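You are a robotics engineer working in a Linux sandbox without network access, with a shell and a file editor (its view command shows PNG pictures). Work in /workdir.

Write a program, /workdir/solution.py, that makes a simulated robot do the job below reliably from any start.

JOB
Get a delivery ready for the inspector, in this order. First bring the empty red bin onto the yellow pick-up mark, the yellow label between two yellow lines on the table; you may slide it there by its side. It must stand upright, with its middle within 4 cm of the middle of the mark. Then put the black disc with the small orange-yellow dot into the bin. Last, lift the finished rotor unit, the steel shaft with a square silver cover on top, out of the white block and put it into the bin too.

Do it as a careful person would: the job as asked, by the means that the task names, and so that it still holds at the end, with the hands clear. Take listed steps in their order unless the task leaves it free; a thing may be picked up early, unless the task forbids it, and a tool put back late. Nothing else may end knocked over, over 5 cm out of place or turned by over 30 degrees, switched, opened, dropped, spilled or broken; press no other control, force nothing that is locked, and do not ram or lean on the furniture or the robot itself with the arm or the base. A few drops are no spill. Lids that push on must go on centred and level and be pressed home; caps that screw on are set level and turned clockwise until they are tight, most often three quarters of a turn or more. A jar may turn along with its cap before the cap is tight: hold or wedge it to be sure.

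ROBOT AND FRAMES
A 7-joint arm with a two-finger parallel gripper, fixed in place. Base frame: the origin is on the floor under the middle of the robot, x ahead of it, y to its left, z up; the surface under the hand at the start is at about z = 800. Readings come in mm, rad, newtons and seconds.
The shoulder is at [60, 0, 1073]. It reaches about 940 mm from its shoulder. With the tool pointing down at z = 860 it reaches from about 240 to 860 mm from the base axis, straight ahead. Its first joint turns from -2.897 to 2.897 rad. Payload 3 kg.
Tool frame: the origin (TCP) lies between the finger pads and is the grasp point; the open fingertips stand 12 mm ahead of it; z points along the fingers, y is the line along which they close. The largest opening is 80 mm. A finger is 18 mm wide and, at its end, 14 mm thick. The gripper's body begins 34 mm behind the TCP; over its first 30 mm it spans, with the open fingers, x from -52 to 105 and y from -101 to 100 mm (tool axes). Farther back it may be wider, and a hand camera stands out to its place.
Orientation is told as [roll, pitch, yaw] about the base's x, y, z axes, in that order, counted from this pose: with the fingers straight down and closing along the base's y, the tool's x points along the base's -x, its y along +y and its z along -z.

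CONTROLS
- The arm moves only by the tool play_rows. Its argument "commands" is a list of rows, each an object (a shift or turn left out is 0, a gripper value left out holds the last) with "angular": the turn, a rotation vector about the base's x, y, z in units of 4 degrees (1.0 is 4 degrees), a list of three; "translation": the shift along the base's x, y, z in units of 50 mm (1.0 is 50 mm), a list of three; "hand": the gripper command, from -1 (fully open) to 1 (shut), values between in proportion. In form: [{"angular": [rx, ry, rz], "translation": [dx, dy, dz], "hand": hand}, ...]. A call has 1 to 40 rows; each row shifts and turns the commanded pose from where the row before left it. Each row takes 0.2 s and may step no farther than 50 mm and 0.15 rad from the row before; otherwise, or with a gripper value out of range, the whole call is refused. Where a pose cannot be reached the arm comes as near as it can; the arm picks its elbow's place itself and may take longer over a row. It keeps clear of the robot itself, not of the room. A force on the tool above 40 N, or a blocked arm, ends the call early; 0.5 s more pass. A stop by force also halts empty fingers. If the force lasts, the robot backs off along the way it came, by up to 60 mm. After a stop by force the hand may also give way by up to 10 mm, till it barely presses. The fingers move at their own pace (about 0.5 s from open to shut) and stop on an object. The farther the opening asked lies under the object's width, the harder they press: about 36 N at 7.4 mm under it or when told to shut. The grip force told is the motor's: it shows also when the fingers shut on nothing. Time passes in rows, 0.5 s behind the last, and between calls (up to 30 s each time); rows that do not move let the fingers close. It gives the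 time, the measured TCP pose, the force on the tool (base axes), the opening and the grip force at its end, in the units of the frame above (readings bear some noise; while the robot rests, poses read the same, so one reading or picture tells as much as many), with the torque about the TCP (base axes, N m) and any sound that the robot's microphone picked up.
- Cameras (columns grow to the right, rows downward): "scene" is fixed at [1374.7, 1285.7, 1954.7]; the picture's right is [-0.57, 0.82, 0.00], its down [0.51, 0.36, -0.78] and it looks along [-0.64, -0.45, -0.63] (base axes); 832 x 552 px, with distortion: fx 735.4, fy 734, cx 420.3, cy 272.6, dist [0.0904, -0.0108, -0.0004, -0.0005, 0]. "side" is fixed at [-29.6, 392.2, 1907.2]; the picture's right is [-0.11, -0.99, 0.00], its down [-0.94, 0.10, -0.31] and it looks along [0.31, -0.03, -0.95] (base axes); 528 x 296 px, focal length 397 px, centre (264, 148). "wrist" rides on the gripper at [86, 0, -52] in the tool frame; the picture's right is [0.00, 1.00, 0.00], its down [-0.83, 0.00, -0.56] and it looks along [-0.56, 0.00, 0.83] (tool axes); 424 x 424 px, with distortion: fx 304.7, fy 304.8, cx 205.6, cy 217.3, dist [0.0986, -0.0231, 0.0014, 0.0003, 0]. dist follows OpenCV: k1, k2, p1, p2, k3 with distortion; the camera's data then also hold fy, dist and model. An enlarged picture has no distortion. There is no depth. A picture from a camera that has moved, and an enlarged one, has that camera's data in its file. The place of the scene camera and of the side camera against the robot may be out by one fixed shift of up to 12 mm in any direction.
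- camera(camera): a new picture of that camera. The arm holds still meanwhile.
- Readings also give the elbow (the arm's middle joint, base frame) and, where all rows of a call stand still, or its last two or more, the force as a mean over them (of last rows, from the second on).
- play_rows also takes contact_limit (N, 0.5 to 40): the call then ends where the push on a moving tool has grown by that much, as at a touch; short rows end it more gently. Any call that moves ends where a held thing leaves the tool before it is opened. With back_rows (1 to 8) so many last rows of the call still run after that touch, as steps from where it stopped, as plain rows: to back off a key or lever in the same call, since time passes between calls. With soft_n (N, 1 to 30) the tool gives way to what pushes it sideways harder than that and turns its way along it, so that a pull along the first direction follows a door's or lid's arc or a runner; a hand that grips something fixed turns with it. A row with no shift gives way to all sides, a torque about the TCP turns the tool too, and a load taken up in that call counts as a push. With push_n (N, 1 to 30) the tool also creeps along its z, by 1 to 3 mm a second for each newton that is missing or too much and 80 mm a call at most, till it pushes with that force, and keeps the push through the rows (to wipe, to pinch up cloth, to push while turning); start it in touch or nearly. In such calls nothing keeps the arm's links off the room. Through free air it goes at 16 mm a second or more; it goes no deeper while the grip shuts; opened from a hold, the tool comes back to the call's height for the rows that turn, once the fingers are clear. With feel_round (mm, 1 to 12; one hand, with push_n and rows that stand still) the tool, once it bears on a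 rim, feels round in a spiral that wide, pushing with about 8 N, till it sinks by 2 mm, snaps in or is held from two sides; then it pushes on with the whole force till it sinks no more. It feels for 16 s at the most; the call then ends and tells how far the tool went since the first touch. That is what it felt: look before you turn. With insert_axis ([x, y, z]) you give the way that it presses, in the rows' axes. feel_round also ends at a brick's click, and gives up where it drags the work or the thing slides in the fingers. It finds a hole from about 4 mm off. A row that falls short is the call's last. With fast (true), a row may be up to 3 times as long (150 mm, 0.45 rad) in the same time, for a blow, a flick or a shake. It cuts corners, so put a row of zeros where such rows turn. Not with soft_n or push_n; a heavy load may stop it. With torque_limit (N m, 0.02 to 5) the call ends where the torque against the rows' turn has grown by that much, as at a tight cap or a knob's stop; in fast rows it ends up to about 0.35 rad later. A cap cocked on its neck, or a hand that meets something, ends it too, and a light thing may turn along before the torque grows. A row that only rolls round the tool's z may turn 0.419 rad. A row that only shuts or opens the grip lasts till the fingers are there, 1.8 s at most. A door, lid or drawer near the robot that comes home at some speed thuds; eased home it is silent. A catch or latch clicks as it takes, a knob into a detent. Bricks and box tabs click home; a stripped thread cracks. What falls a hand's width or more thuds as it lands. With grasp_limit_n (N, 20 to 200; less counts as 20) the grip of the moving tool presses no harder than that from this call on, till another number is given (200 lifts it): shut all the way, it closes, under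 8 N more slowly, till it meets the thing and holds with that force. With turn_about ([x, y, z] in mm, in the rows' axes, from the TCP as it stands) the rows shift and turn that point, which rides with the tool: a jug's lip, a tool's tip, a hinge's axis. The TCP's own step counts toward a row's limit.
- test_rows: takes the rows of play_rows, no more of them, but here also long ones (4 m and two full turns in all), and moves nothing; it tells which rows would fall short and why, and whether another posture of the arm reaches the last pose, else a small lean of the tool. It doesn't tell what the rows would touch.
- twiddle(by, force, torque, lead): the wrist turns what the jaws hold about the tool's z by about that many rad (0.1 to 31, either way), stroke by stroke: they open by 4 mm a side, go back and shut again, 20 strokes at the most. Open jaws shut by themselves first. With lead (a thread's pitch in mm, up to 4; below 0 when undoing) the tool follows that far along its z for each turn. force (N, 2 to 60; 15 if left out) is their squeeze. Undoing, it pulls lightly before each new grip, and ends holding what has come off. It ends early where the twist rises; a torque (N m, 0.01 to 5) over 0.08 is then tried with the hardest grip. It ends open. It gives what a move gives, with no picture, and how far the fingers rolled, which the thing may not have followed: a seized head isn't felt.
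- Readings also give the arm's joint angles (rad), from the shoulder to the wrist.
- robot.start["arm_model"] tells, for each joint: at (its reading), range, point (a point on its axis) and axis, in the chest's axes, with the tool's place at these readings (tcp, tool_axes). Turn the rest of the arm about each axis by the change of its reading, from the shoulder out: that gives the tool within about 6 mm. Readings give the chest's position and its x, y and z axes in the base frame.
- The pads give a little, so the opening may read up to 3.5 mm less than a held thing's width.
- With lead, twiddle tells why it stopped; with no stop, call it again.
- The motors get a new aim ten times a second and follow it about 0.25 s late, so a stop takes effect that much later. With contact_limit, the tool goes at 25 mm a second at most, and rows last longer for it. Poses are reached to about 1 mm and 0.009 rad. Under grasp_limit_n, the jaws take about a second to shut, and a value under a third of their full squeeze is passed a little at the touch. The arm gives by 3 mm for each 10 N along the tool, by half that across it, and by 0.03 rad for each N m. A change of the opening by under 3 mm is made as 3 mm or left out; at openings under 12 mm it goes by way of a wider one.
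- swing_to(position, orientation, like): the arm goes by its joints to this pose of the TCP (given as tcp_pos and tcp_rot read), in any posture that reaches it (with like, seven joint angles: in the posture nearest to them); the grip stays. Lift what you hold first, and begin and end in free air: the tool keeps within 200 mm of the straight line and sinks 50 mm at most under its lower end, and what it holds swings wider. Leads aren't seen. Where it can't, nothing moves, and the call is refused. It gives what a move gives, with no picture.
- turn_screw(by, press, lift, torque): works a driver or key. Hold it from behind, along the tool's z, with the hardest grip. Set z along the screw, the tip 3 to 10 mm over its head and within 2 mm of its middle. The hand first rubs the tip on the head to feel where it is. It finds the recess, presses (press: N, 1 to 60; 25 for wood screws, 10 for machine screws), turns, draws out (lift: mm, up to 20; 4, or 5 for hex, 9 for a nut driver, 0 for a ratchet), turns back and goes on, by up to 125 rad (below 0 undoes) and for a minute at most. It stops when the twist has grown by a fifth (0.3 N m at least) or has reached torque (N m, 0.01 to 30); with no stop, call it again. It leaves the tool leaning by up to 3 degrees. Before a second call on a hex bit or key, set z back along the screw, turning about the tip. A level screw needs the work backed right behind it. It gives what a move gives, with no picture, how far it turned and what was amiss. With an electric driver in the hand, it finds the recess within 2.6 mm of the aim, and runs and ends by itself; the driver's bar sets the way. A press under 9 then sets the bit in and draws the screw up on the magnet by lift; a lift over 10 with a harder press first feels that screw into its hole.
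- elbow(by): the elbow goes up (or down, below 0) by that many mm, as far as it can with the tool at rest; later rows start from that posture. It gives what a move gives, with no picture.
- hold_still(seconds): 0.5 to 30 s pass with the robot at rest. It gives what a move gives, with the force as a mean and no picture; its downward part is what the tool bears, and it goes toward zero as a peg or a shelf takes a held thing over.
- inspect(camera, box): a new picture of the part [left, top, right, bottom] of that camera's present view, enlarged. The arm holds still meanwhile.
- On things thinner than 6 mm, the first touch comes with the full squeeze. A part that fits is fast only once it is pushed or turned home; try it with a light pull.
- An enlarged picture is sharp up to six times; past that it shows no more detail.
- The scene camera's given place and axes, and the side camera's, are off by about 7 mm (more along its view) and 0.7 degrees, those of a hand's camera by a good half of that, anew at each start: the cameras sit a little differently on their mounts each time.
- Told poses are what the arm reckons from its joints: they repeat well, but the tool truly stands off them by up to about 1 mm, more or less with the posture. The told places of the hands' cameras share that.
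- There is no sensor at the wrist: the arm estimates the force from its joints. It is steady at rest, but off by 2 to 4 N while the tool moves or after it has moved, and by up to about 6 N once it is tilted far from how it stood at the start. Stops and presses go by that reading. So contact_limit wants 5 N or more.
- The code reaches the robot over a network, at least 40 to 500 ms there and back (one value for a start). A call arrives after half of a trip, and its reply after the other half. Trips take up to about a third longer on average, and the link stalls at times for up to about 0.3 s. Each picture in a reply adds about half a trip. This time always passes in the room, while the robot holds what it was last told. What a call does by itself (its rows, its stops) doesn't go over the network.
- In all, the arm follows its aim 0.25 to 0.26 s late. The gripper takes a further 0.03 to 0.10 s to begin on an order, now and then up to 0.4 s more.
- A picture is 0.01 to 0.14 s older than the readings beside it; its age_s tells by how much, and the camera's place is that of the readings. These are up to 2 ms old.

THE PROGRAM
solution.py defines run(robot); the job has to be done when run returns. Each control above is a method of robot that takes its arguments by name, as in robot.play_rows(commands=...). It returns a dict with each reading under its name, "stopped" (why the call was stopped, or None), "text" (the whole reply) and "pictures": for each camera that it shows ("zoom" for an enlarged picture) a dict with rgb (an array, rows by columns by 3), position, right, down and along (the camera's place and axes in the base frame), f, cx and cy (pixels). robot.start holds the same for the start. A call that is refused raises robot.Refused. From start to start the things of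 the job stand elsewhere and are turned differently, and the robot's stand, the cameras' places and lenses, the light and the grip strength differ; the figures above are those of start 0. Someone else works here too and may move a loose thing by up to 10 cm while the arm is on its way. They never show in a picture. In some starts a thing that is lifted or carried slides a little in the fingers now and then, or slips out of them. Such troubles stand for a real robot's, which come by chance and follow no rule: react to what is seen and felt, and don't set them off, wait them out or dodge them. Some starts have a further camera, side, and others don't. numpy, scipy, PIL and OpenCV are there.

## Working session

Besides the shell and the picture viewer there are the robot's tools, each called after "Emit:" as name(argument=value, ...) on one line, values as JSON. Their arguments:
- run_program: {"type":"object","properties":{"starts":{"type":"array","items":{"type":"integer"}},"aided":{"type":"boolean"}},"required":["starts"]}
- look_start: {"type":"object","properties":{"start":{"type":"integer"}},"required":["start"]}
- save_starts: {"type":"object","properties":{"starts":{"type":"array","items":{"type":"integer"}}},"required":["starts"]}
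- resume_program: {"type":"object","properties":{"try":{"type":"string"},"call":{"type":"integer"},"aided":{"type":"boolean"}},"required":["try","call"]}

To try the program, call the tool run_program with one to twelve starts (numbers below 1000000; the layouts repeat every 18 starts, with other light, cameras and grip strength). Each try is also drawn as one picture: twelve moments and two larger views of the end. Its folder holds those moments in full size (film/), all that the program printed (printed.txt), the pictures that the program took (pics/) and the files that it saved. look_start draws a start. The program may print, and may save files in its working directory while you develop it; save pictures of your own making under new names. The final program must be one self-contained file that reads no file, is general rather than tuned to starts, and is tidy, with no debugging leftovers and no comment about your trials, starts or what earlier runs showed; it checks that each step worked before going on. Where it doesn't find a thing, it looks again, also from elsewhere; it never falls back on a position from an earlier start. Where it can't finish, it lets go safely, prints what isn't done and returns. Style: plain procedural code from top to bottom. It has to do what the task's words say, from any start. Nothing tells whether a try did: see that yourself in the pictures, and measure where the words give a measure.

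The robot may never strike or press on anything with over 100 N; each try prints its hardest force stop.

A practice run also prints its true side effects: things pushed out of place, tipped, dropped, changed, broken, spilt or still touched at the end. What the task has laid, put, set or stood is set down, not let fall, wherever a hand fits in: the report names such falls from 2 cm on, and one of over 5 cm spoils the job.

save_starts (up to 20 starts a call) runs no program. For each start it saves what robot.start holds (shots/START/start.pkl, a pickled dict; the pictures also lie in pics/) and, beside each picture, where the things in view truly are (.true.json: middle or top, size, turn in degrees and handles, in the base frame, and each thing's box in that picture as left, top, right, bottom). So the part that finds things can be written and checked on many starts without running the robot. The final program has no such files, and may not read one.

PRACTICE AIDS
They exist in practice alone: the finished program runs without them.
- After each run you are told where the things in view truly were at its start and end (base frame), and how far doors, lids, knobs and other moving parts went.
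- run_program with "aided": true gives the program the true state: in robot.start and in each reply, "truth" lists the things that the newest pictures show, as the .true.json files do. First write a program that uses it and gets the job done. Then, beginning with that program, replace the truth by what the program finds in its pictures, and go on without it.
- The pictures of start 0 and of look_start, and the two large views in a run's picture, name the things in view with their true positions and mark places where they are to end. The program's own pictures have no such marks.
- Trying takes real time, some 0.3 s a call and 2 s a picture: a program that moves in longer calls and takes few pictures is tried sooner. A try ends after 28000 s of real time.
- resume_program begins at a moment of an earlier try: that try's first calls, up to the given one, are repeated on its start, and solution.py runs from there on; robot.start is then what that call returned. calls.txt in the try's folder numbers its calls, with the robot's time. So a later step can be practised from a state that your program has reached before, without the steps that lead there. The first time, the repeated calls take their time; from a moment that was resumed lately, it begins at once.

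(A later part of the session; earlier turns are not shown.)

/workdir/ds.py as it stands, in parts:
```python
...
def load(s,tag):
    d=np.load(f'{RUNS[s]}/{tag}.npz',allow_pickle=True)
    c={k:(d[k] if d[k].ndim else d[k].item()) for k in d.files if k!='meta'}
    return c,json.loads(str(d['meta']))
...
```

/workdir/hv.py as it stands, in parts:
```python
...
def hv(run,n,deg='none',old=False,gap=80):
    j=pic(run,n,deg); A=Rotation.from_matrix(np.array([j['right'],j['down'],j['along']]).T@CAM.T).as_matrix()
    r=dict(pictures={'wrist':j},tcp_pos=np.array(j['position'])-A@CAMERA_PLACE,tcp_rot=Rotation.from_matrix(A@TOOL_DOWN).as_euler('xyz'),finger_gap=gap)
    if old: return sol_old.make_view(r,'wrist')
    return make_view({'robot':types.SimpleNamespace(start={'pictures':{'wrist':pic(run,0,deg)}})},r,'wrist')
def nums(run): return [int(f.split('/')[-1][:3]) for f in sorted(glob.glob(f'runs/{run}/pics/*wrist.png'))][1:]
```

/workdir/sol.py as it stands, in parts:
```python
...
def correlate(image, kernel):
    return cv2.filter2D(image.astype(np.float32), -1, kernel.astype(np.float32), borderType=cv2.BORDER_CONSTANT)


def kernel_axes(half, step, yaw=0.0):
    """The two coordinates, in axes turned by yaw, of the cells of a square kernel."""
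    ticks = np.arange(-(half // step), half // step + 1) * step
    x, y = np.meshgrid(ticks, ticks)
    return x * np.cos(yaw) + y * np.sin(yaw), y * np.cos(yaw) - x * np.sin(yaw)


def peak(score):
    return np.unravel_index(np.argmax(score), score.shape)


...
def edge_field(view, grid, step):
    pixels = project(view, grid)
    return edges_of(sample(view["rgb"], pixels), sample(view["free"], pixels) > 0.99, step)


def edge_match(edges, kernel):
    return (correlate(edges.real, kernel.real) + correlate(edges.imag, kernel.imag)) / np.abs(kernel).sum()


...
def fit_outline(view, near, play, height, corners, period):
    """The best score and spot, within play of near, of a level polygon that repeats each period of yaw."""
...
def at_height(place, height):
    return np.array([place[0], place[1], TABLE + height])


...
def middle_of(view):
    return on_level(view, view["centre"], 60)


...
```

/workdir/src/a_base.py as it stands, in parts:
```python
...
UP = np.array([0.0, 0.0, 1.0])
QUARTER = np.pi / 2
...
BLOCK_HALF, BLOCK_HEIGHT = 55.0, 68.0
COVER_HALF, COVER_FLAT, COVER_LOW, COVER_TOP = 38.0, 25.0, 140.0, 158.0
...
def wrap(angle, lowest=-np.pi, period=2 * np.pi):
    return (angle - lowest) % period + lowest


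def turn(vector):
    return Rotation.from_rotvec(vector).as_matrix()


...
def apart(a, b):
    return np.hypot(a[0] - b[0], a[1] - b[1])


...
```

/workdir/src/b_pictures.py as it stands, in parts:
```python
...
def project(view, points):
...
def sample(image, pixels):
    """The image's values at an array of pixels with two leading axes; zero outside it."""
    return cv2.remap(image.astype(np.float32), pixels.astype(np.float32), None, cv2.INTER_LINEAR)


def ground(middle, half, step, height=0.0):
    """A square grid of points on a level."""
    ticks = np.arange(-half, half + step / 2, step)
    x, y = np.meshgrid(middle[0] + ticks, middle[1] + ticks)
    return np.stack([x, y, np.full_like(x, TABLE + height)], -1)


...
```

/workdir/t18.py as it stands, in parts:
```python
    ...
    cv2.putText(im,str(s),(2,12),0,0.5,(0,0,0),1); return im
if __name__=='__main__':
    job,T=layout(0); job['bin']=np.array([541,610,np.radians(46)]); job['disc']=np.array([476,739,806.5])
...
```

```bash
cd /workdir && export OMP_NUM_THREADS=1 OPENBLAS_NUM_THREADS=1; python -c "
import pickle; print(pickle.load(open('v/bad_none.pkl','rb')))"; R="058_start12[89],058_start13[013456],058_start138,058_start139"; (python t28.py blue,over "$R" > v/o1.txt 2>&1 &) ; python t28.py warm,dark "$R" > v/o2.txt 2>&1; sleep 15; cat v/o1.txt v/o2.txt
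```

```text
[('133', 'bin', 43, 'lost'), ('133', 'bin', 73, 'moved'), ('135', 'disc', 93, 'extra'), ('135', 'bin', 96, 'extra'), ('135', 'disc', 98, 'extra')]
blue {'bin': {'same': 151, 'lost': 1, 'extra': 1}, 'disc': {'same': 111, 'extra': 1, 'lost': 1}, 'unit': {'same': 18, 'lost': 3}, 'mark': {'same': 10}}
warm {'bin': {'same': 150, 'moved': 2, 'extra': 1}, 'disc': {'same': 112, 'extra': 3}, 'unit': {'same': 18, 'lost': 3}, 'mark': {'same': 10}}
dark {'bin': {'moved': 5, 'same': 147, 'extra': 2}, 'disc': {'lost': 50, 'same': 62}, 'unit': {'lost': 5, 'moved': 1, 'same': 15}, 'mark': {'same': 9, 'moved': 1}}
```

```bash
cd /workdir && sleep 45; cat v/o1.txt; python -c "
import pickle
for d in ('blue','warm','over'): print(d,[b for b in pickle.load(open(f'v/bad_{d}.pkl','rb')) if d!='over' or b[1]!='disc'])"
```

```text
blue {'bin': {'same': 151, 'lost': 1, 'extra': 1}, 'disc': {'same': 111, 'extra': 1, 'lost': 1}, 'unit': {'same': 18, 'lost': 3}, 'mark': {'same': 10}}
over {'bin': {'same': 150, 'moved': 2, 'extra': 1}, 'disc': {'same': 112, 'extra': 5}, 'unit': {'lost': 15, 'same': 5, 'extra': 1, 'moved': 1}, 'mark': {'same': 9, 'moved': 1}}
blue [('131', 'unit', 2, 'lost'), ('131', 'unit', 60, 'lost'), ('133', 'bin', 43, 'lost'), ('135', 'unit', 62, 'lost'), ('135', 'disc', 93, 'extra'), ('135', 'bin', 96, 'extra'), ('138', 'disc', 91, 'lost')]
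warm [('128', 'bin', 79, 'moved'), ('131', 'unit', 2, 'lost'), ('131', 'unit', 60, 'lost'), ('133', 'bin', 73, 'moved'), ('135', 'disc', 93, 'extra'), ('135', 'bin', 96, 'extra'), ('135', 'disc', 98, 'extra'), ('135', 'disc', 101, 'extra'), ('138', 'unit', 62, 'lost')]
over [('128', 'unit', 3, 'lost'), ('128', 'bin', 9, 'moved'), ('129', 'unit', 65, 'lost'), ('130', 'unit', 2, 'lost'), ('130', 'unit', 78, 'lost'), ('131', 'unit', 2, 'lost'), ('131', 'unit', 30, 'lost'), ('131', 'unit', 60, 'lost'), ('133', 'unit', 2, 'lost'), ('133', 'bin', 73, 'moved'), ('133', 'unit', 73, 'lost'), ('134', 'unit', 65, 'lost'), ('134', 'unit', 94, 'extra'), ('135', 'unit', 12, 'moved'), ('135', 'unit', 62, 'lost'), ('135', 'bin', 96, 'extra'), ('136', 'unit', 2, 'lost'), ('136', 'unit', 75, 'lost'), ('136', 'mark', 0, 'moved'), ('138', 'unit', 62, 'lost'), ('139', 'unit', 115, 'lost')]
```

```bash
cd /workdir && cat > t29.py <<'E'
from hv import *
import pickle
def cands(view, near, half):
    step = 1.5
    grid = ground(near, half + 35, step, COVER_TOP - 2)
    edges = edge_field(view, grid, step)
    u, v = kernel_axes(42, step)
    distance, rings = np.hypot(u, v), np.exp(2j * np.arctan2(v, u))
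    wheel = np.minimum(edge_match(edges, rings * (np.abs(distance - 13) < 6)), 2 * edge_match(edges, rings * (np.abs(distance - 35) < 6)))
    ribs = correlate(np.abs(edges), (distance < 36) / (distance < 36).sum())
    square = [(x * BLOCK_HALF, y * BLOCK_HALF) for x, y in ((1, 1), (-1, 1), (-1, -1), (1, -1))]
    octagon = [turn(UP * k * QUARTER)[:2, :2] @ [COVER_HALF, y] for k in range(4) for y in (-COVER_FLAT, COVER_FLAT)]
    out=[]
    for _ in range(4):
        if wheel.max() < 0.15: break
        hub = grid[peak(wheel)]
        cs, cover = fit_outline(view, hub, 7, COVER_TOP, octagon, QUARTER)
        bs, block = fit_outline(view, hub, 16, BLOCK_HEIGHT, square, QUARTER)
        ring=ground(hub,70,5,BLOCK_HEIGHT); sat=(sample(view['rgb'].min(2),project(view,ring))>0.97*view['rgb'].max()).mean()
        out.append((hub,cover,block,wheel.max(),cs,ribs[peak(wheel)],bs,sat))
        wheel[np.linalg.norm(grid - hub, axis=2) < 40] = 0
    return out
if __name__=='__main__':
  ims=[]
  for f in sorted(glob.glob('v/ref_*.pkl')):
    run=f[6:-4]; ref=pickle.load(open(f,'rb')); ns=[k[1] for k,v in ref.items() if k[0]=='unit' and v is not None]; n=ns[-1]; u=ref['unit',n]
    line=f'{run[-3:]} {n}:'
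    for deg in ('none','over','over2'):
        v=hv(run,n,deg); c=[c for c in cands(v,at_height(u,0),30) if apart(c[0],u)<12]
        line+=' | '+(str(np.round(c[0][3:],2))+f' d{apart(c[0][1],u):.0f} yaw{np.degrees(wrap(c[0][1][2]-u[2],-np.pi/4,QUARTER)):.0f},{np.degrees(wrap(c[0][2][2]-u[2],-np.pi/4,QUARTER)):.0f}' if c else 'none')
        if deg=='over': x,y=project(v,at_height(u,150)[None])[0].astype(int); ims.append(cv2.getRectSubPix(v['rgb'].astype(np.uint8),(240,240),(int(x),int(y))))
    print(line)
  cv2.imwrite('v/m.png',np.vstack([np.hstack(ims[:5]),np.hstack(ims[5:10])])[...,::-1])
E
python t29.py
```

```text
128 3: | [0.49 0.53 0.85 0.42 0.  ] d0 yaw-7,0 | [0.48 0.52 0.81 0.29 0.4 ] d0 yaw-7,0 | [0.44 0.47 0.65 0.24 0.56] d0 yaw-3,0
129 65: | [0.62 0.6  0.83 0.52 0.  ] d0 yaw-3,0 | [0.62 0.6  0.72 0.31 0.54] d1 yaw0,0 | [0.56 0.42 0.59 0.22 0.74] d8 yaw-3,0
130 78: | [0.66 0.57 0.85 0.48 0.02] d0 yaw0,0 | [0.63 0.5  0.79 0.29 0.59] d0 yaw0,0 | [0.59 0.42 0.75 0.16 0.8 ] d1 yaw0,7
131 60: | [0.61 0.66 0.86 0.37 0.11] d0 yaw-3,0 | [0.55 0.46 0.66 0.15 0.75] d3 yaw-3,0 | [0.43 0.2  0.51 0.12 0.82] d6 yaw-3,0
133 73: | [0.6  0.73 0.85 0.54 0.01] d0 yaw-3,0 | [0.58 0.54 0.76 0.24 0.69] d2 yaw-7,-3 | [0.55 0.32 0.69 0.15 0.79] d2 yaw-7,-7
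134 65: | [0.63 0.69 0.85 0.54 0.01] d0 yaw-3,0 | [0.59 0.54 0.74 0.26 0.68] d3 yaw-7,0 | [0.54 0.33 0.66 0.14 0.81] d3 yaw-3,-7
135 62: | [0.67 0.6  0.82 0.38 0.22] d0 yaw0,0 | [0.62 0.47 0.77 0.24 0.71] d4 yaw-3,3 | [0.58 0.34 0.74 0.22 0.78] d1 yaw0,3
136 75: | [0.63 0.7  0.84 0.49 0.  ] d0 yaw-3,0 | [0.61 0.51 0.75 0.18 0.7 ] d3 yaw-3,-3 | [0.58 0.32 0.67 0.13 0.83] d3 yaw-3,0
138 62: | [0.65 0.69 0.84 0.49 0.15] d0 yaw-3,0 | [0.58 0.48 0.7  0.14 0.72] d2 yaw-3,0 | [0.43 0.24 0.55 0.12 0.85] d1 yaw-3,0
139 115: | [0.59 0.59 0.83 0.44 0.  ] d1 yaw0,0 | [0.58 0.57 0.76 0.32 0.53] d1 yaw0,0 | [0.53 0.42 0.63 0.15 0.82] d1 yaw1,0
```

View /workdir/v/m.png

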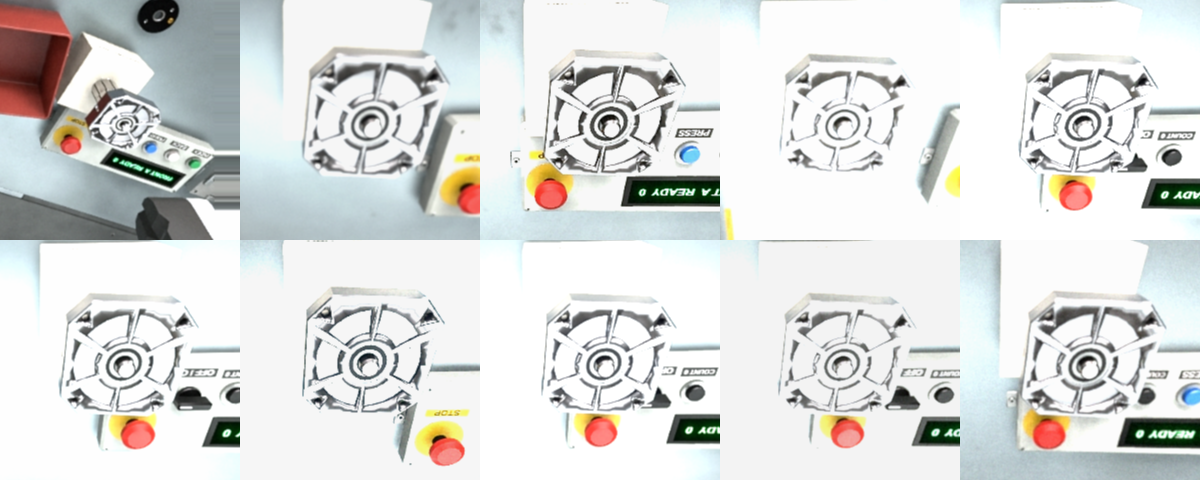

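```bash
cd /workdir && cat > t30.py <<'E'
from t29 import *
out=[]
for f in sorted(glob.glob('v/ref_*.pkl'))[int(sys.argv[1])::2]:
    run=f[6:-4]; ref=pickle.load(open(f,'rb')); ns=[k[1] for k,v in ref.items() if k[0]=='unit' and v is not None]; u=ref['unit',ns[-1]]
    for n in nums(run):
        for deg in ('none','over','over2'):
            v=hv(run,n,deg)
            for c in cands(v,middle_of(v),380): out.append((run,n,deg,n<=ns[-1] and apart(c[0],u)<14,*c[3:],apart(c[0],u),n<=ns[-1]))
pickle.dump(out,open(f'v/cands{sys.argv[1]}.pkl','wb'))
E
export OMP_NUM_THREADS=1 OPENBLAS_NUM_THREADS=1; (python t30.py 0 &); time python t30.py 1; sleep 30; ls v/cands*
```

```text
v/cands.pkl
v/cands0.pkl
v/cands1.pkl
real	6m6.641s
user	5m59.706s
sys	0m2.519s
```

```bash
cd /workdir && cat > t31.py <<'E'
import pickle,numpy as np
C=pickle.load(open('v/cands0.pkl','rb'))+pickle.load(open('v/cands1.pkl','rb'))
A=np.array([c[3:] for c in C],float); deg=np.array([c[2] for c in C]); true=A[:,0]>0
w,cs,rb,bs,sat,d,standing=A[:,1:].T
amb=~true&(d<45)&(standing>0)
def rep(name,ok):
    print(name,[f"{g}: true {int((ok&true&(deg==g)).sum())}/{int((true&(deg==g)).sum())} false {int((ok&~true&(deg==g)).sum())}/{int((~true&(deg==g)).sum())}" for g in ('none','over','over2')])
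rep('old',(w>.25)&(bs>.33)&(cs+rb>1.22))
for k in (.3,.45,.6):
  for kw in (0,.15,.25):
    rep(f'k{k} w{kw}',(w>.25+kw*sat)&(bs>.33*(1-sat))&(cs+rb>1.22-k*sat))
ok=(w>.25+.15*sat)&(bs>.33*(1-sat))&(cs+rb>1.22-.6*sat)
for i in np.where(ok&~true)[0][:25]: print(C[i][0][-3:],C[i][1:3],np.round(A[i,1:],2))
E
python t31.py
```

```text
old ['none: true 20/22 false 1/676', 'over: true 5/26 false 2/678', 'over2: true 1/25 false 0/647']
k0.3 w0 ['none: true 20/22 false 1/676', 'over: true 20/26 false 9/678', 'over2: true 15/25 false 14/647']
k0.3 w0.15 ['none: true 20/22 false 1/676', 'over: true 20/26 false 7/678', 'over2: true 15/25 false 12/647']
k0.3 w0.25 ['none: true 20/22 false 1/676', 'over: true 20/26 false 7/678', 'over2: true 13/25 false 12/647']
k0.45 w0 ['none: true 20/22 false 1/676', 'over: true 21/26 false 16/678', 'over2: true 18/25 false 22/647']
k0.45 w0.15 ['none: true 20/22 false 1/676', 'over: true 21/26 false 13/678', 'over2: true 18/25 false 19/647']
k0.45 w0.25 ['none: true 20/22 false 1/676', 'over: true 21/26 false 13/678', 'over2: true 15/25 false 18/647']
k0.6 w0 ['none: true 20/22 false 1/676', 'over: true 22/26 false 24/678', 'over2: true 21/25 false 41/647']
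k0.6 w0.15 ['none: true 20/22 false 1/676', 'over: true 22/26 false 19/678', 'over2: true 21/25 false 34/647']
k0.6 w0.25 ['none: true 20/22 false 1/676', 'over: true 22/26 false 19/678', 'over2: true 15/25 false 28/647']
128 (5, 'over') [0.43 0.42 0.74 0.37 0.35 6.35 0.  ]
128 (5, 'over2') [0.44 0.4  0.66 0.31 0.51 7.1  0.  ]
128 (9, 'over') [0.47 0.43 0.76 0.52 0.28 7.44 0.  ]
128 (9, 'over2') [0.46 0.41 0.76 0.45 0.43 8.64 0.  ]
128 (79, 'over') [0.59 0.53 0.76 0.31 0.55 2.52 0.  ]
128 (79, 'over2') [0.54 0.45 0.68 0.19 0.72 1.88 0.  ]
130 (97, 'over2') [4.0000e-01 3.4000e-01 8.5000e-01 4.1000e-01 5.0000e-02 4.9143e+02
 0.0000e+00]
130 (102, 'over') [4.3000e-01 3.2000e-01 8.4000e-01 4.2000e-01 1.7000e-01 4.4171e+02
 0.0000e+00]
130 (102, 'over2') [4.2000e-01 3.3000e-01 8.5000e-01 4.0000e-01 2.7000e-01 4.4171e+02
 0.0000e+00]
133 (2, 'over') [ 0.46  0.27  0.73  0.12  0.67 91.4   1.  ]
133 (2, 'over2') [ 0.4   0.23  0.61  0.15  0.83 89.55  1.  ]
133 (9, 'over2') [  0.55   0.23   0.77   0.12   0.78 113.29   1.  ]
133 (102, 'over2') [4.0000e-01 3.2000e-01 8.4000e-01 5.0000e-01 2.5000e-01 3.8966e+02
 0.0000e+00]
135 (12, 'none') [5.60e-01 5.80e-01 7.90e-01 6.70e-01 1.00e-02 1.52e+01 1.00e+00]
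135 (12, 'over') [ 0.58  0.51  0.77  0.49  0.41 15.2   1.  ]
135 (12, 'over') [  0.54   0.25   0.56   0.24   0.7  179.3    1.  ]
135 (12, 'over2') [ 0.54  0.45  0.72  0.38  0.58 15.2   1.  ]
135 (91, 'over') [4.300e-01 2.800e-01 8.300e-01 3.200e-01 2.000e-01 3.081e+02 0.000e+00]
135 (91, 'over2') [4.200e-01 2.800e-01 8.300e-01 3.100e-01 2.500e-01 3.081e+02 0.000e+00]
135 (98, 'over') [3.9000e-01 2.6000e-01 8.3000e-01 3.2000e-01 2.2000e-01 3.0531e+02
 0.0000e+00]
135 (98, 'over2') [4.0000e-01 2.6000e-01 8.3000e-01 3.2000e-01 2.7000e-01 3.0531e+02
 0.0000e+00]
138 (2, 'over') [ 0.52  0.27  0.77  0.12  0.73 84.9   1.  ]
138 (2, 'over2') [ 0.45  0.22  0.68  0.11  0.82 83.71  1.  ]
138 (91, 'over') [3.7000e-01 2.9000e-01 8.3000e-01 4.8000e-01 1.7000e-01 3.9118e+02
 0.0000e+00]
138 (91, 'over2') [3.6000e-01 2.8000e-01 8.3000e-01 4.6000e-01 2.3000e-01 3.9118e+02
 0.0000e+00]
```

```bash
cd /workdir && cat > t31.py <<'E'
import pickle,numpy as np
np.set_printoptions(suppress=True,precision=2)
C=pickle.load(open('v/cands0.pkl','rb'))+pickle.load(open('v/cands1.pkl','rb'))
A=np.array([c[3:] for c in C],float); deg=np.array([c[2] for c in C])
w,cs,rb,bs,sat,d,standing=A[:,1:].T; true=d<16
def rep(name,ok):
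    print(name,[f"{g}: T {int((ok&true&(deg==g)).sum())}/{int((true&(deg==g)).sum())} F {int((ok&~true&(deg==g)).sum())}" for g in ('none','over','over2')])
rep('old',(w>.25)&(bs>.33)&(cs+rb>1.22))
b=(w>.25)&(bs>.33*(1-sat))
for k,t in ((.45,1.7),(.5,1.7),(.5,1.75),(.6,1.77),(.4,1.68)): rep(f'2cs {k} {t}',b&(2*cs+rb+k*sat>t))
rep('two',b&(cs+rb+.45*sat>1.22)&(cs+.2*sat>.44))
rep('cs only',b&(cs+.2*sat>.44))
ok=b&(2*cs+rb+.5*sat>1.72)
for i in np.where(ok!=true)[0][:25]: print(true[i],C[i][0][-3:],C[i][1:3],A[i,1:7])
E
python t31.py
```

```text
old ['none: T 21/28 F 0', 'over: T 6/31 F 1', 'over2: T 1/32 F 0']
2cs 0.45 1.7 ['none: T 21/28 F 6', 'over: T 24/31 F 6', 'over2: T 18/32 F 6']
2cs 0.5 1.7 ['none: T 21/28 F 6', 'over: T 24/31 F 6', 'over2: T 20/32 F 6']
2cs 0.5 1.75 ['none: T 20/28 F 5', 'over: T 22/31 F 4', 'over2: T 17/32 F 6']
2cs 0.6 1.77 ['none: T 20/28 F 4', 'over: T 24/31 F 3', 'over2: T 20/32 F 6']
2cs 0.4 1.68 ['none: T 21/28 F 7', 'over: T 24/31 F 6', 'over2: T 16/32 F 6']
two ['none: T 21/28 F 0', 'over: T 25/31 F 2', 'over2: T 22/32 F 7']
cs only ['none: T 22/28 F 13', 'over: T 26/31 F 12', 'over2: T 25/32 F 12']
True 128 (5, 'none') [0.43 0.42 0.74 0.48 0.   6.35]
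True 128 (9, 'none') [0.48 0.44 0.74 0.64 0.   7.44]
True 128 (30, 'over2') [0.3  0.37 0.39 0.2  0.62 6.46]
True 128 (48, 'none') [0.33 0.38 0.49 0.51 0.   4.12]
True 128 (48, 'over') [0.33 0.38 0.49 0.43 0.27 4.12]
True 128 (48, 'over2') [0.32 0.37 0.42 0.25 0.6  6.12]
True 128 (79, 'none') [0.64 0.55 0.83 0.31 0.   1.88]
True 130 (4, 'none') [ 0.25  0.31  0.47  0.39  0.04 15.11]
True 130 (4, 'over') [ 0.26  0.3   0.46  0.36  0.53 13.93]
True 130 (4, 'over2') [ 0.24  0.3   0.4   0.12  0.73 15.11]
False 130 (99, 'over') [  0.29   0.59   0.54   0.5    0.02 647.18]
False 130 (99, 'over2') [  0.28   0.59   0.51   0.48   0.25 646.78]
True 133 (43, 'over') [ 0.22  0.25  0.5   0.29  0.39 13.6 ]
True 133 (43, 'over2') [ 0.2   0.24  0.49  0.22  0.54 13.6 ]
True 138 (11, 'over2') [0.52 0.33 0.61 0.42 0.68 3.65]
True 138 (62, 'over2') [0.46 0.24 0.54 0.12 0.84 2.04]
False 138 (88, 'none') [  0.26   0.63   0.57   0.44   0.   579.91]
False 138 (88, 'over') [  0.26   0.63   0.56   0.43   0.17 579.91]
True 129 (36, 'over2') [ 0.16  0.18  0.4   0.28  0.79 11.11]
False 129 (91, 'over') [  0.29   0.57   0.58   0.5    0.05 471.34]
False 129 (91, 'over2') [  0.27   0.59   0.52   0.48   0.32 471.34]
True 131 (2, 'over') [0.44 0.43 0.49 0.22 0.65 0.67]
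True 131 (30, 'over2') [0.45 0.36 0.57 0.15 0.79 7.41]
True 131 (60, 'over2') [0.43 0.2  0.52 0.13 0.84 2.22]
True 134 (3, 'none') [0.46 0.43 0.74 0.56 0.   0.95]
```

```bash
cd /workdir && ls && cat build.sh && wc -l src/*.py && cat src/a_base.py src/b_pictures.py
```

```text
body.py
body_collect.py
body_unit1.py
body_unitD.py
build.sh
dev.py
drops.sh
ds.py
ds2.py
ed.py
fd.py
final_034.py
final_037.py
final_039.py
final_055.py
fk.py
hv.py
lg.py
lib.py
lst.py
mont.py
mounts.pkl
pics
pv.py
rep.py
runs
sh.py
shots
slips.py
sol.py
sol_old.py
solution.py
src
src_bak1
src_bak2
src_bak3
src_bak4
src_bak5
src_bak6
src_bak7
src_bak8
start0
t1.py
t10.py
t11.py
t12.py
t13.py
t14.py
t15.py
t16.py
t17.py
t18.py
t19.py
t2.py
t20.py
t21.py
t22.py
t23.py
t24.py
t25.py
t26.py
t27.py
t28.py
t29.py
t3.py
t30.py
t31.py
t4.py
t5.py
t6.py
t7.py
t8.py
t9.py
v
x1.py
x2.py
x3.py
x4.py
#!/bin/sh
cd /workdir; cat src/*.py > sol.py
if [ "$1" = final ]; then cp sol.py solution.py; else cat sol.py dev.py > solution.py; fi
   99 src/a_base.py
   91 src/b_pictures.py
   71 src/c_bin.py
  202 src/d_things.py
  233 src/e_motion.py
  150 src/f_look.py
  363 src/g_steps.py
   81 src/h_job.py
 1290 total
"""Put the red bin on the pick-up mark, then the dotted disc and the rotor unit into it.

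Lengths are in mm, angles in rad, places in the robot's base frame.
"""
from collections import Counter
from functools import cache
from itertools import product

import cv2
import numpy as np
from scipy import ndimage
from scipy.optimize import least_squares
from scipy.spatial import cKDTree
from scipy.spatial.transform import Rotation

TABLE = 800.0
UP = np.array([0.0, 0.0, 1.0])
QUARTER = np.pi / 2

# The robot.
SHOULDER = np.array([60.0, 0.0, 1073.0])
TOOL_DOWN = np.diag([-1.0, 1.0, -1.0])
CAMERA_PLACE = np.array([86.0, 0.0, -52.0])
CAMERA_TILT = np.radians(34)
WRIST_LENGTH, WRIST_OFFSET, ARM_LENGTH = 207.0, 88.0, 712.0
YAW_RANGE = (-2.07, 3.65)
TRAVEL_HEIGHT, UNIT_TRAVEL_HEIGHT = 215.0, 245.0
ROUND_THE_POST = [(-300, 400, 1220), (-400, 200, 1220), (-380, 0, 1300), (-150, -50, 1500), (100, -50, 1500), (330, 60, 1400)]

# The things; heights count from the table.
BIN_HALF = np.array([117.5, 75.0])
BIN_HEIGHT, BIN_WALL, BIN_FLOOR, BIN_CORNER = 100.0, 4.0, 4.0, 7.0
TABLE_TINT = np.array([0.93, 1.0, 1.02], np.float32)
MARK_PATCHES = [(0, 0, 50, 10), (-97, 0, 5, 70), (97, 0, 5, 70)]
DISC_RADIUS, DISC_HEIGHT, DOT_RADIUS, DOT_CIRCLE = 29.5, 10.0, 4.0, 20.0
BLOCK_HALF, BLOCK_HEIGHT = 55.0, 68.0
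COVER_HALF, COVER_FLAT, COVER_LOW, COVER_TOP = 38.0, 25.0, 140.0, 158.0
UNIT_CORE = 93.0

# The grips.
PINCH_OPENING, DISC_OPENING, UNIT_OPENING = 44.0, 72.0, 50.0
PINCH_HEIGHT, BIN_LIFT, DISC_LIFT, CROSSING_HEIGHT = 75.0, 30.0, 28.0, 126.0
HARMLESS_HEIGHT = {"disc": 62.0, "unit": 135.0}
UNIT_GRIP, UNIT_LENGTH, TIP_RADIUS = 33.0, 143.0, 7.5
CARRY_TILT, LANDING_TILT, LYING_TILT = np.radians([48, 57, 75])


class Trouble(Exception):
    """A step did not go as planned."""


class Slip(Trouble):
    """A held thing left the fingers."""


# ---------------------------------------------------------------- geometry

def heading(angle):
    return np.array([np.cos(angle), np.sin(angle), 0.0])


def wrap(angle, lowest=-np.pi, period=2 * np.pi):
    return (angle - lowest) % period + lowest


def turn(vector):
    return Rotation.from_rotvec(vector).as_matrix()


def bearing(point):
    return np.arctan2(point[1] - SHOULDER[1], point[0] - SHOULDER[0])


def radius(point):
    return np.hypot(point[0] - SHOULDER[0], point[1] - SHOULDER[1])


def apart(a, b):
    return np.hypot(a[0] - b[0], a[1] - b[1])


def to_base(spot, points):
    """A spot is (x, y, yaw) on the table; points are given in its axes."""
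    return np.asarray(points, float) @ turn(UP * spot[2]).T + [spot[0], spot[1], TABLE]


def to_spot(spot, points):
    return (np.asarray(points, float) - [spot[0], spot[1], TABLE]) @ turn(UP * spot[2])


def tool_pose(reply):
    return np.array(reply["tcp_pos"], float), Rotation.from_euler("xyz", reply["tcp_rot"]).as_matrix() @ TOOL_DOWN


def aim(yaw, toward=0.0, lean=0.0):
    """Tool axes for fingers that point down and lean toward a heading; the camera trails the yaw."""
    return turn(lean * heading(toward - QUARTER)) @ turn(UP * yaw) @ TOOL_DOWN


# ---------------------------------------------------------------- pictures

def balanced(picture, first):
    """The picture without the camera's colour cast, which shows in the brighter parts of its first one: the grey table."""
    rgb, pixels = (np.asarray(each["rgb"], np.float32)[..., :3] for each in (picture, first))
    pixels = pixels[pixels.max(2) < 250] + 1
    pixels = pixels[pixels[:, 1] >= np.percentile(pixels[:, 1], 60)]
    gains = TABLE_TINT / np.median(pixels / pixels[:, 1:2], axis=0)
    return np.minimum(rgb * gains, 255 * gains.min())


def make_view(job, reply, camera):
    """A picture with its camera's data, and the pixels that the hand or its load may hide."""
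    picture = reply["pictures"][camera]
    view = {"rgb": balanced(picture, job["robot"].start["pictures"][camera]),
            "place": np.array(picture["position"], float),
            "axes": np.array([picture["right"], picture["down"], picture["along"]], float).T,
            "focal": np.array([picture["f"], picture.get("fy", picture["f"])], float),
            "centre": np.array([picture["cx"], picture["cy"]], float),
            "dist": np.array(picture.get("dist", np.zeros(5)), float)}
    rows, columns = np.indices(view["rgb"].shape[:2])
    view["free"] = np.ones(rows.shape, bool)
    if camera == "wrist":
        place, axes = tool_pose(reply)
        ray = rays(view, np.stack([columns, rows], -1)) @ view["axes"].T @ axes
        at_fingers = CAMERA_PLACE - ray * (CAMERA_PLACE[0] / np.minimum(ray[..., :1], -1e-3))
        between = (np.abs(at_fingers[..., 1]) < 24) & (reply["finger_gap"] > 75)
        view["free"] = (at_fingers[..., 2] > (26 if reply["finger_gap"] > 75 else 56)) | between
    return view


def corrected(view, mount):
    """The view with its camera shifted and turned by mount, in the camera's own axes."""
    return dict(view, place=view["place"] + view["axes"] @ mount[:3], axes=view["axes"] @ turn(mount[3:6]))


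def rays(view, pixels):
    """The rays through pixels, in the camera's axes, at depth 1."""
    bent = (np.asarray(pixels, float) - view["centre"]) / view["focal"]
    flat = cv2.undistortPoints(bent.reshape(-1, 1, 2), np.eye(3), view["dist"]).reshape(bent.shape)
    return np.concatenate([flat, np.ones_like(flat[..., :1])], -1)


def on_level(view, pixels, height):
    ray = rays(view, pixels) @ view["axes"].T
    return view["place"] + ray * ((TABLE + height - view["place"][2]) / np.minimum(ray[..., 2:], -1e-3))


def flatten(view, points):
    local = (points - view["place"]) @ view["axes"]
    return local[..., :2] / np.maximum(local[..., 2:], 5.0)


def project(view, points):
    flat = np.clip(flatten(view, points), -1.3, 1.3)
    x, y = flat[..., 0], flat[..., 1]
    k1, k2, p1, p2, k3 = view["dist"]
    r2 = x * x + y * y
    swell = 1 + r2 * (k1 + r2 * (k2 + r2 * k3))
    bent = np.stack([x * swell + 2 * p1 * x * y + p2 * (r2 + 2 * x * x),
                     y * swell + 2 * p2 * x * y + p1 * (r2 + 2 * y * y)], -1)
    return bent * view["focal"] + view["centre"]


def sample(image, pixels):
    """The image's values at an array of pixels with two leading axes; zero outside it."""
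    return cv2.remap(image.astype(np.float32), pixels.astype(np.float32), None, cv2.INTER_LINEAR)


def ground(middle, half, step, height=0.0):
    """A square grid of points on a level."""
    ticks = np.arange(-half, half + step / 2, step)
    x, y = np.meshgrid(middle[0] + ticks, middle[1] + ticks)
    return np.stack([x, y, np.full_like(x, TABLE + height)], -1)


def colours(view):
    """Red, green and blue, smoothed a little."""
    return cv2.GaussianBlur(view["rgb"], (0, 0), 0.7).transpose(2, 0, 1)


def red_mask(view):
    r, g, b = colours(view)
    return (r - g > 0.13 * (r + g) + 3) & (g - b < 0.4 * (r - b) + 3)


def yellow_mask(view):
    r, g, b = colours(view)
    return (np.minimum(r, g) - b > 0.16 * (r + g) / 2 + 8) & (g > 0.62 * r)
```

```bash
cd /workdir && cat src/c_bin.py src/d_things.py
```

```text
# ---------------------------------------------------------------- finding the bin

def bin_corners():
    angles = np.concatenate([k * QUARTER + np.linspace(0, QUARTER, 3) for k in range(4)])
    signs = np.repeat([[1, 1], [-1, 1], [-1, -1], [1, -1]], 3, axis=0)
    ring = signs * (BIN_HALF - BIN_CORNER) + BIN_CORNER * np.stack([np.cos(angles), np.sin(angles)], -1)
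    return np.array([[x, y, z] for z in (0, BIN_HEIGHT) for x, y in ring])


def beyond_outline(view, spot, flat):
    """By how many pixels points of the picture lie outside the outline of a bin at spot."""
    corners = flatten(view, to_base(spot, bin_corners()))
    hull = corners[cv2.convexHull(corners.astype(np.float32), returnPoints=False)[:, 0]]
    sides = np.roll(hull, -1, 0) - hull
    normals = sides[:, ::-1] * [1, -1] / (np.linalg.norm(sides, axis=1, keepdims=True) + 1e-9)
    return (flat @ normals.T - (hull * normals).sum(1)).max(-1) * view["focal"][0]


def red_patch(view):
    """The largest red patch, and the rays along its border where nothing cuts into it."""
    mask = ndimage.binary_opening(ndimage.binary_closing(red_mask(view), iterations=2), iterations=2)
    labels, count = ndimage.label(mask)
    sizes = np.bincount(labels.ravel())[1:]
    if count == 0 or sizes.max() < 300:
        return np.zeros_like(mask), None
    patch = ndimage.binary_fill_holes(labels == 1 + sizes.argmax())
    hull = cv2.convexHull(np.argwhere(patch)[:, ::-1].astype(np.int32))
    filled = cv2.fillConvexPoly(np.zeros(patch.shape, np.uint8), hull, 1)
    outer = ~ndimage.binary_erosion(filled, iterations=4) & ndimage.binary_erosion(view["free"], iterations=5)
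    border = np.argwhere(patch & ~ndimage.binary_erosion(patch) & outer)[:, ::-1]
    return patch, rays(view, border[::1 + len(border) // 400])[:, :2] if len(border) > 40 else None


def find_bin(view, expected=None):
    """The spot of the upright bin, its yaw along its length; None unless its outline fits well."""
    patch, border = red_patch(view)
    if border is None:
        return None
    probes = np.argwhere(view["free"])[::37, ::-1]
    red, flat = patch[probes[:, 1], probes[:, 0]], rays(view, probes)[:, :2]
    middle = on_level(view, np.argwhere(patch).mean(0)[::-1], 0.6 * BIN_HEIGHT)
    slack = 6 * view["focal"][0] / np.linalg.norm(middle - view["place"])
    guesses = [(middle[0], middle[1], yaw) for yaw in np.arange(6) * np.pi / 6]
    best, best_overlap = None, 0.8
    for guess in guesses if expected is None else [expected] + guesses:
        spot = np.array(guess, float)
        for scale in (3 * slack, slack / 3):
            spot = least_squares(lambda s: beyond_outline(view, s, border) + 1, spot, loss="cauchy",
                                 f_scale=scale, x_scale=[100, 100, 1], max_nfev=25).x
        inside = beyond_outline(view, spot, flat) < 0
        overlap = (inside & red).sum() / max((inside | red).sum(), 1)
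        if overlap > best_overlap + 0.02 and np.mean(np.abs(beyond_outline(view, spot, border)) < 2 * slack) > 0.8:
            best, best_overlap = spot, overlap
    return best


def fit_mount(views, spot):
    """The hand camera's mounting error, from views of the bin from opposite sides; None if they disagree."""
    borders = [red_patch(view)[1] for view in views]
    spread = np.array([3.5, 3.5, 5.5, 0.006, 0.006, 0.006, 0.5])

    def misfit(x):
        edges = [beyond_outline(corrected(v, x), x[7:], b) + 0.5 + x[6] for v, b in zip(views, borders)]
        edges = np.concatenate(edges)
        return np.concatenate([np.arcsinh(edges) / 3, x[:7] / spread])

    fit = least_squares(misfit, np.concatenate([np.zeros(7), spot]), loss="soft_l1",
                        x_scale=np.concatenate([spread, [5, 5, 0.03]]))
    return fit.x, np.abs(fit.fun[:-7]).mean() * 3


# ---------------------------------------------------------------- finding the other things

def correlate(image, kernel):
    return cv2.filter2D(image.astype(np.float32), -1, kernel.astype(np.float32), borderType=cv2.BORDER_CONSTANT)


def kernel_axes(half, step, yaw=0.0):
    """The two coordinates, in axes turned by yaw, of the cells of a square kernel."""
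    ticks = np.arange(-(half // step), half // step + 1) * step
    x, y = np.meshgrid(ticks, ticks)
    return x * np.cos(yaw) + y * np.sin(yaw), y * np.cos(yaw) - x * np.sin(yaw)


def peak(score):
    return np.unravel_index(np.argmax(score), score.shape)


def edges_of(rgb, free, step):
    """The edges of an image with step mm a cell: their strength up to 1, with twice their normal's angle as the phase."""
    image = cv2.GaussianBlur(np.log(rgb + 25), (0, 0), 0.8)
    image = np.dstack([image.mean(2), 3 * (image[..., 0] - image[..., 2])])
    slope = (np.gradient(image, axis=1) + 1j * np.gradient(image, axis=0)) / step
    edges = (slope ** 2).sum(2) / ((np.abs(slope) ** 2).sum(2) + 0.012 ** 2)
    return edges * ndimage.binary_erosion(free, iterations=3)


def edge_field(view, grid, step):
    pixels = project(view, grid)
    return edges_of(sample(view["rgb"], pixels), sample(view["free"], pixels) > 0.99, step)


def edge_match(edges, kernel):
    return (correlate(edges.real, kernel.real) + correlate(edges.imag, kernel.imag)) / np.abs(kernel).sum()


def find_mark(views, near):
    """The spot of the mark, its y axis leading away from the robot. The bin may hide most of it."""
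    spot = None
    for half, step, yaws in ((520, 4, np.arange(60) * np.pi / 60), (150, 1.5, np.arange(-8, 9) * 0.006)):
        grid = ground(near if spot is None else spot, half, step)
        seen, yellow, covered = np.zeros((3,) + grid.shape[:2])
        for view in views:
            pixels, red = project(view, grid), ndimage.binary_dilation(red_patch(view)[0], iterations=2)
            seen += sample(view["free"] & ~red, pixels)
            yellow += sample(yellow_mask(view) & view["free"] & ~red, pixels)
            covered = np.maximum(covered, sample(red, pixels))
        yellow = yellow / np.maximum(seen, 1)
        plain = np.where(seen > 0.5, 1 - yellow, 0.3 * (1 - covered))
        best = -np.inf
        for yaw in yaws + (0 if spot is None else spot[2]):
            u, v = kernel_axes(135, step, yaw)
            outside = np.min([np.maximum(np.abs(u - x) - a, np.abs(v - y) - b) for x, y, a, b in MARK_PATCHES], 0)
            paint = np.clip(0.5 - outside / step, 0, 1)
            margin = (outside > 4) & (outside < 22)
            score = (correlate(yellow, paint - margin) - correlate(plain, 0.5 * paint)) * step ** 2
            if score.max() > best:
                best, found = score.max(), np.array([*grid[peak(score)][:2], yaw])
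        spot = found
    spot[2] = wrap(spot[2], bearing(spot) - np.pi, np.pi)
    return spot if best > 600 else None


def find_disc(view, near, half, height, dotted=True):
    """The middle of the black disc, with its orange dot in sight if dotted, that lies on a level; or None."""
    step = 1.5
    grid = ground(near, half + 45, step, height + 0.65 * DISC_HEIGHT)
    pixels = project(view, grid)
    r, g, b = (sample(channel, pixels) for channel in view["rgb"].transpose(2, 0, 1))
    seen = sample(view["free"], pixels)
    light = np.log(np.maximum(r, np.maximum(g, b)) + 12) * seen
    u, v = kernel_axes(45, step)
    distance = np.hypot(u, v)
    face = (distance > 11) & (distance < DISC_RADIUS)
    around = (distance > DISC_RADIUS) & (distance < DISC_RADIUS + 7)
    contrast = (correlate(light, around) / np.maximum(correlate(seen, around), 1)
                - correlate(light, face) / np.maximum(correlate(seen, face), 1))
    contrast[correlate(seen, face) < 0.97 * face.sum()] = 0
    orange = cv2.GaussianBlur(np.minimum(r - b, 2.5 * (g - b)), (0, 0), 1.0)
    tint = correlate(np.abs(r - b), face) / face.sum()
    dot = cv2.dilate(orange, (np.abs(distance - DOT_CIRCLE) < DOT_RADIUS).astype(np.uint8))
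    dark = correlate(light, face) / face.sum() < np.log(0.75 * np.median(view["rgb"].max(2)) + 12)
    rim = edge_match(edge_field(view, grid, step), np.exp(2j * np.arctan2(v, u)) * (np.abs(distance - DISC_RADIUS) < 2.3))
    score = (rim + contrast) * dark * (rim > 0.7) * (contrast > 0.1)
    score *= dot > np.maximum(25, 4.5 * tint) if dotted else 1
    return grid[peak(score)] if score.any() else None


def fit_outline(view, near, play, height, corners, period):
    """The best score and spot, within play of near, of a level polygon that repeats each period of yaw."""
    corners = np.array([complex(*corner) for corner in corners])
    size = np.abs(corners).max() + 6
    grid = ground(near, size + play, 1.0, height)
    edges, allowed = edge_field(view, grid, 1.0), np.linalg.norm(grid[..., :2] - near[:2], axis=2) <= play
    best = -np.inf, None
    for yaw in np.arange(0, period, 0.06):
        u, v = kernel_axes(size, 1.0, yaw)
        kernel = np.zeros(u.shape, complex)
        for start, side in zip(corners, np.roll(corners, -1) - corners):
            local = (u + 1j * v - start) * abs(side) / side
            weight = np.exp(-(local.imag / 1.5) ** 2) * (local.real > 0) * (local.real < abs(side))
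            kernel -= weight * (side / abs(side) * np.exp(1j * yaw)) ** 2
        score = edge_match(edges, kernel) * allowed
        if score.max() > best[0]:
            best = score.max(), np.array([*grid[peak(score)][:2], yaw])
    return best


def find_standing_unit(view, near, half):
    """The spots of the block and of the cover, known by its hub and ribs, of the unit in it; or None."""
    step = 1.5
    grid = ground(near, half + 35, step, COVER_TOP - 2)
    edges = edge_field(view, grid, step)
    u, v = kernel_axes(42, step)
    distance, rings = np.hypot(u, v), np.exp(2j * np.arctan2(v, u))
    wheel = np.minimum(edge_match(edges, rings * (np.abs(distance - 13) < 6)),
                       2 * edge_match(edges, rings * (np.abs(distance - 35) < 6)))
    ribs = correlate(np.abs(edges), (distance < 36) / (distance < 36).sum())
    square = [(x * BLOCK_HALF, y * BLOCK_HALF) for x, y in ((1, 1), (-1, 1), (-1, -1), (1, -1))]
    octagon = [turn(UP * k * QUARTER)[:2, :2] @ [COVER_HALF, y] for k in range(4) for y in (-COVER_FLAT, COVER_FLAT)]
    for _ in range(4):
        if wheel.max() < 0.25:
            break
        hub = grid[peak(wheel)]
        cover_score, cover = fit_outline(view, hub, 7, COVER_TOP, octagon, QUARTER)
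        block_score, block = fit_outline(view, hub, 16, BLOCK_HEIGHT, square, QUARTER)
        if block_score > 0.33 and cover_score + ribs[peak(wheel)] > 1.22:
            return block, cover
        wheel[np.linalg.norm(grid - hub, axis=2) < 40] = 0
    return None


def unit_axis(toward, tilt):
    return np.stack([np.cos(toward) * np.sin(tilt), np.sin(toward) * np.sin(tilt), np.cos(tilt)], -1)


@cache
def unit_contour():
    """Rows of: height over the tip, radius, angle from the side facing the camera, 1 if it runs round, weight."""
    rows = []
    for side in (-QUARTER, QUARTER):
        rows += [(s, 7, side, 0, 1) for s in (5, 20, 35, 50)] + [(s, 18.5, side, 0, 1) for s in (67, 84, 102, 119)]
        rows += [(s, 17, side, 0, -0.6) for s in (20, 50)] + [(s, 29, side, 0, -0.6) for s in (75, 105)]
        rows += [(s, 41, side * share, 1, 0.8) for s in (135, 152) for share in (0.15, 0.45)]
        rows += [(62, 18.5, side * 0.55, 1, 1.2), (93, 18.5, side * 0.3, 1, 0.5), (-12, 7, side, 0, -0.8)]
    return np.array(rows + [(0, 4, 0, 1, 1.5), (124, 18.5, 0, 1, 0.5)]).T


def unit_match(view, edges, states):
    """How well each state, (x, y, z of the core, heading, tilt), agrees with the edges of a view."""
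    height, reach, angle, circles, weight = unit_contour()[..., None]
    core, axis = states[:, None, :3], unit_axis(states[:, None, 3], states[:, None, 4])
    side = np.cross(axis, view["place"] - core)
    side /= np.linalg.norm(side, axis=-1, keepdims=True)
    front = np.cross(side, axis)
    points = core + (height - UNIT_CORE) * axis + reach * (np.cos(angle) * front + np.sin(angle) * side)
    tangents = (1 - circles) * axis + circles * (np.cos(angle) * side - np.sin(angle) * front)
    run = (flatten(view, points + tangents) - flatten(view, points)) @ [1, 1j]
    found = sample(edges, project(view, points)) @ [1, 1j]
    return -(found * np.conj(run) / (run + 1e-12)).real @ weight[:, 0] / weight[weight > 0].sum()


def find_fallen_unit(views, near, half):
    """The tip, heading and tilt of the unit where it lies or leans, from views that overlap; or None."""
    fields = [edges_of(view["rgb"], view["free"], 1.3) for view in views]
    fields = [np.dstack([field.real, field.imag]) for field in fields]
    cores = np.concatenate([ground(near, half, 7, height) for height in (30, 58, 86)])
    busy = sum(sample(cv2.GaussianBlur(np.hypot(*field.transpose(2, 0, 1)), (0, 0), 12), project(view, cores))
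               for view, field in zip(views, fields))
    cores = cores.reshape(-1, 3)[np.argsort(-busy.ravel())[:1500]]
    states = np.array([[*core, toward, tilt] for core in cores for toward in np.arange(30) * np.pi / 15
                       for tilt in ((LYING_TILT,) if core[2] < TABLE + 40 else (1.15, 1.75))])
    random = np.random.default_rng(0)
    for spread in (1.0, 0.8, 0.6, 0.45, 0.3, 0.2, 0.12, 0.0):
        soft = [cv2.GaussianBlur(field, (0, 0), 0.5 + 1.5 * spread) for field in fields]
        score = np.concatenate([sum(unit_match(view, field, part) for view, field in zip(views, soft))
                                for part in np.array_split(states, 1 + len(states) // 5000)]) / len(views)
        tip_height = states[:, 2] - UNIT_CORE * np.cos(states[:, 4]) - TABLE
        score += 0.06 * np.exp(-((tip_height - 10) / 6) ** 2 - ((states[:, 4] - LYING_TILT) / 0.06) ** 2)
        best = states[np.argsort(-score)[:40 + int(250 * spread)]]
        states = np.repeat(best, 25, 0)
        states = np.concatenate([best, states + random.normal(size=states.shape) * [5, 5, 10, 0.1, 0.18] * spread])
    core, (toward, tilt) = best[0, :3], best[0, 3:]
    return (core - UNIT_CORE * unit_axis(toward, tilt), toward, tilt) if score.max() > 0.48 else None


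def find_fixtures(views, bin_spot):
    """Points of the table on which every view shows coloured equipment, with room round a red stop button."""
    grid = ground(SHOULDER, 1100, 10, 35)
    seen, cool, red = np.zeros((3,) + grid.shape[:2])
    for view in views:
        r, g, b = colours(view)
        tint = (g + b - 2 * r) / (g + b + 2 * r + 30)
        pixels = project(view, grid)
        visible = (sample(view["free"], pixels) > 0.5) & (beyond_outline(view, bin_spot, flatten(view, grid)) > 8)
        seen += visible
        for votes, mask in ((cool, tint > np.median(tint) + 0.065), (red, red_mask(view))):
            mask = ndimage.binary_dilation(ndimage.binary_opening(mask, iterations=2), iterations=3)
            votes += visible * (sample(mask, pixels) > 0.5)
    button = ndimage.binary_dilation((seen > 1) & (red == seen), np.ones((7, 7)))
    return grid[button | (seen > 0) & (cool == seen)][:, :2]
```

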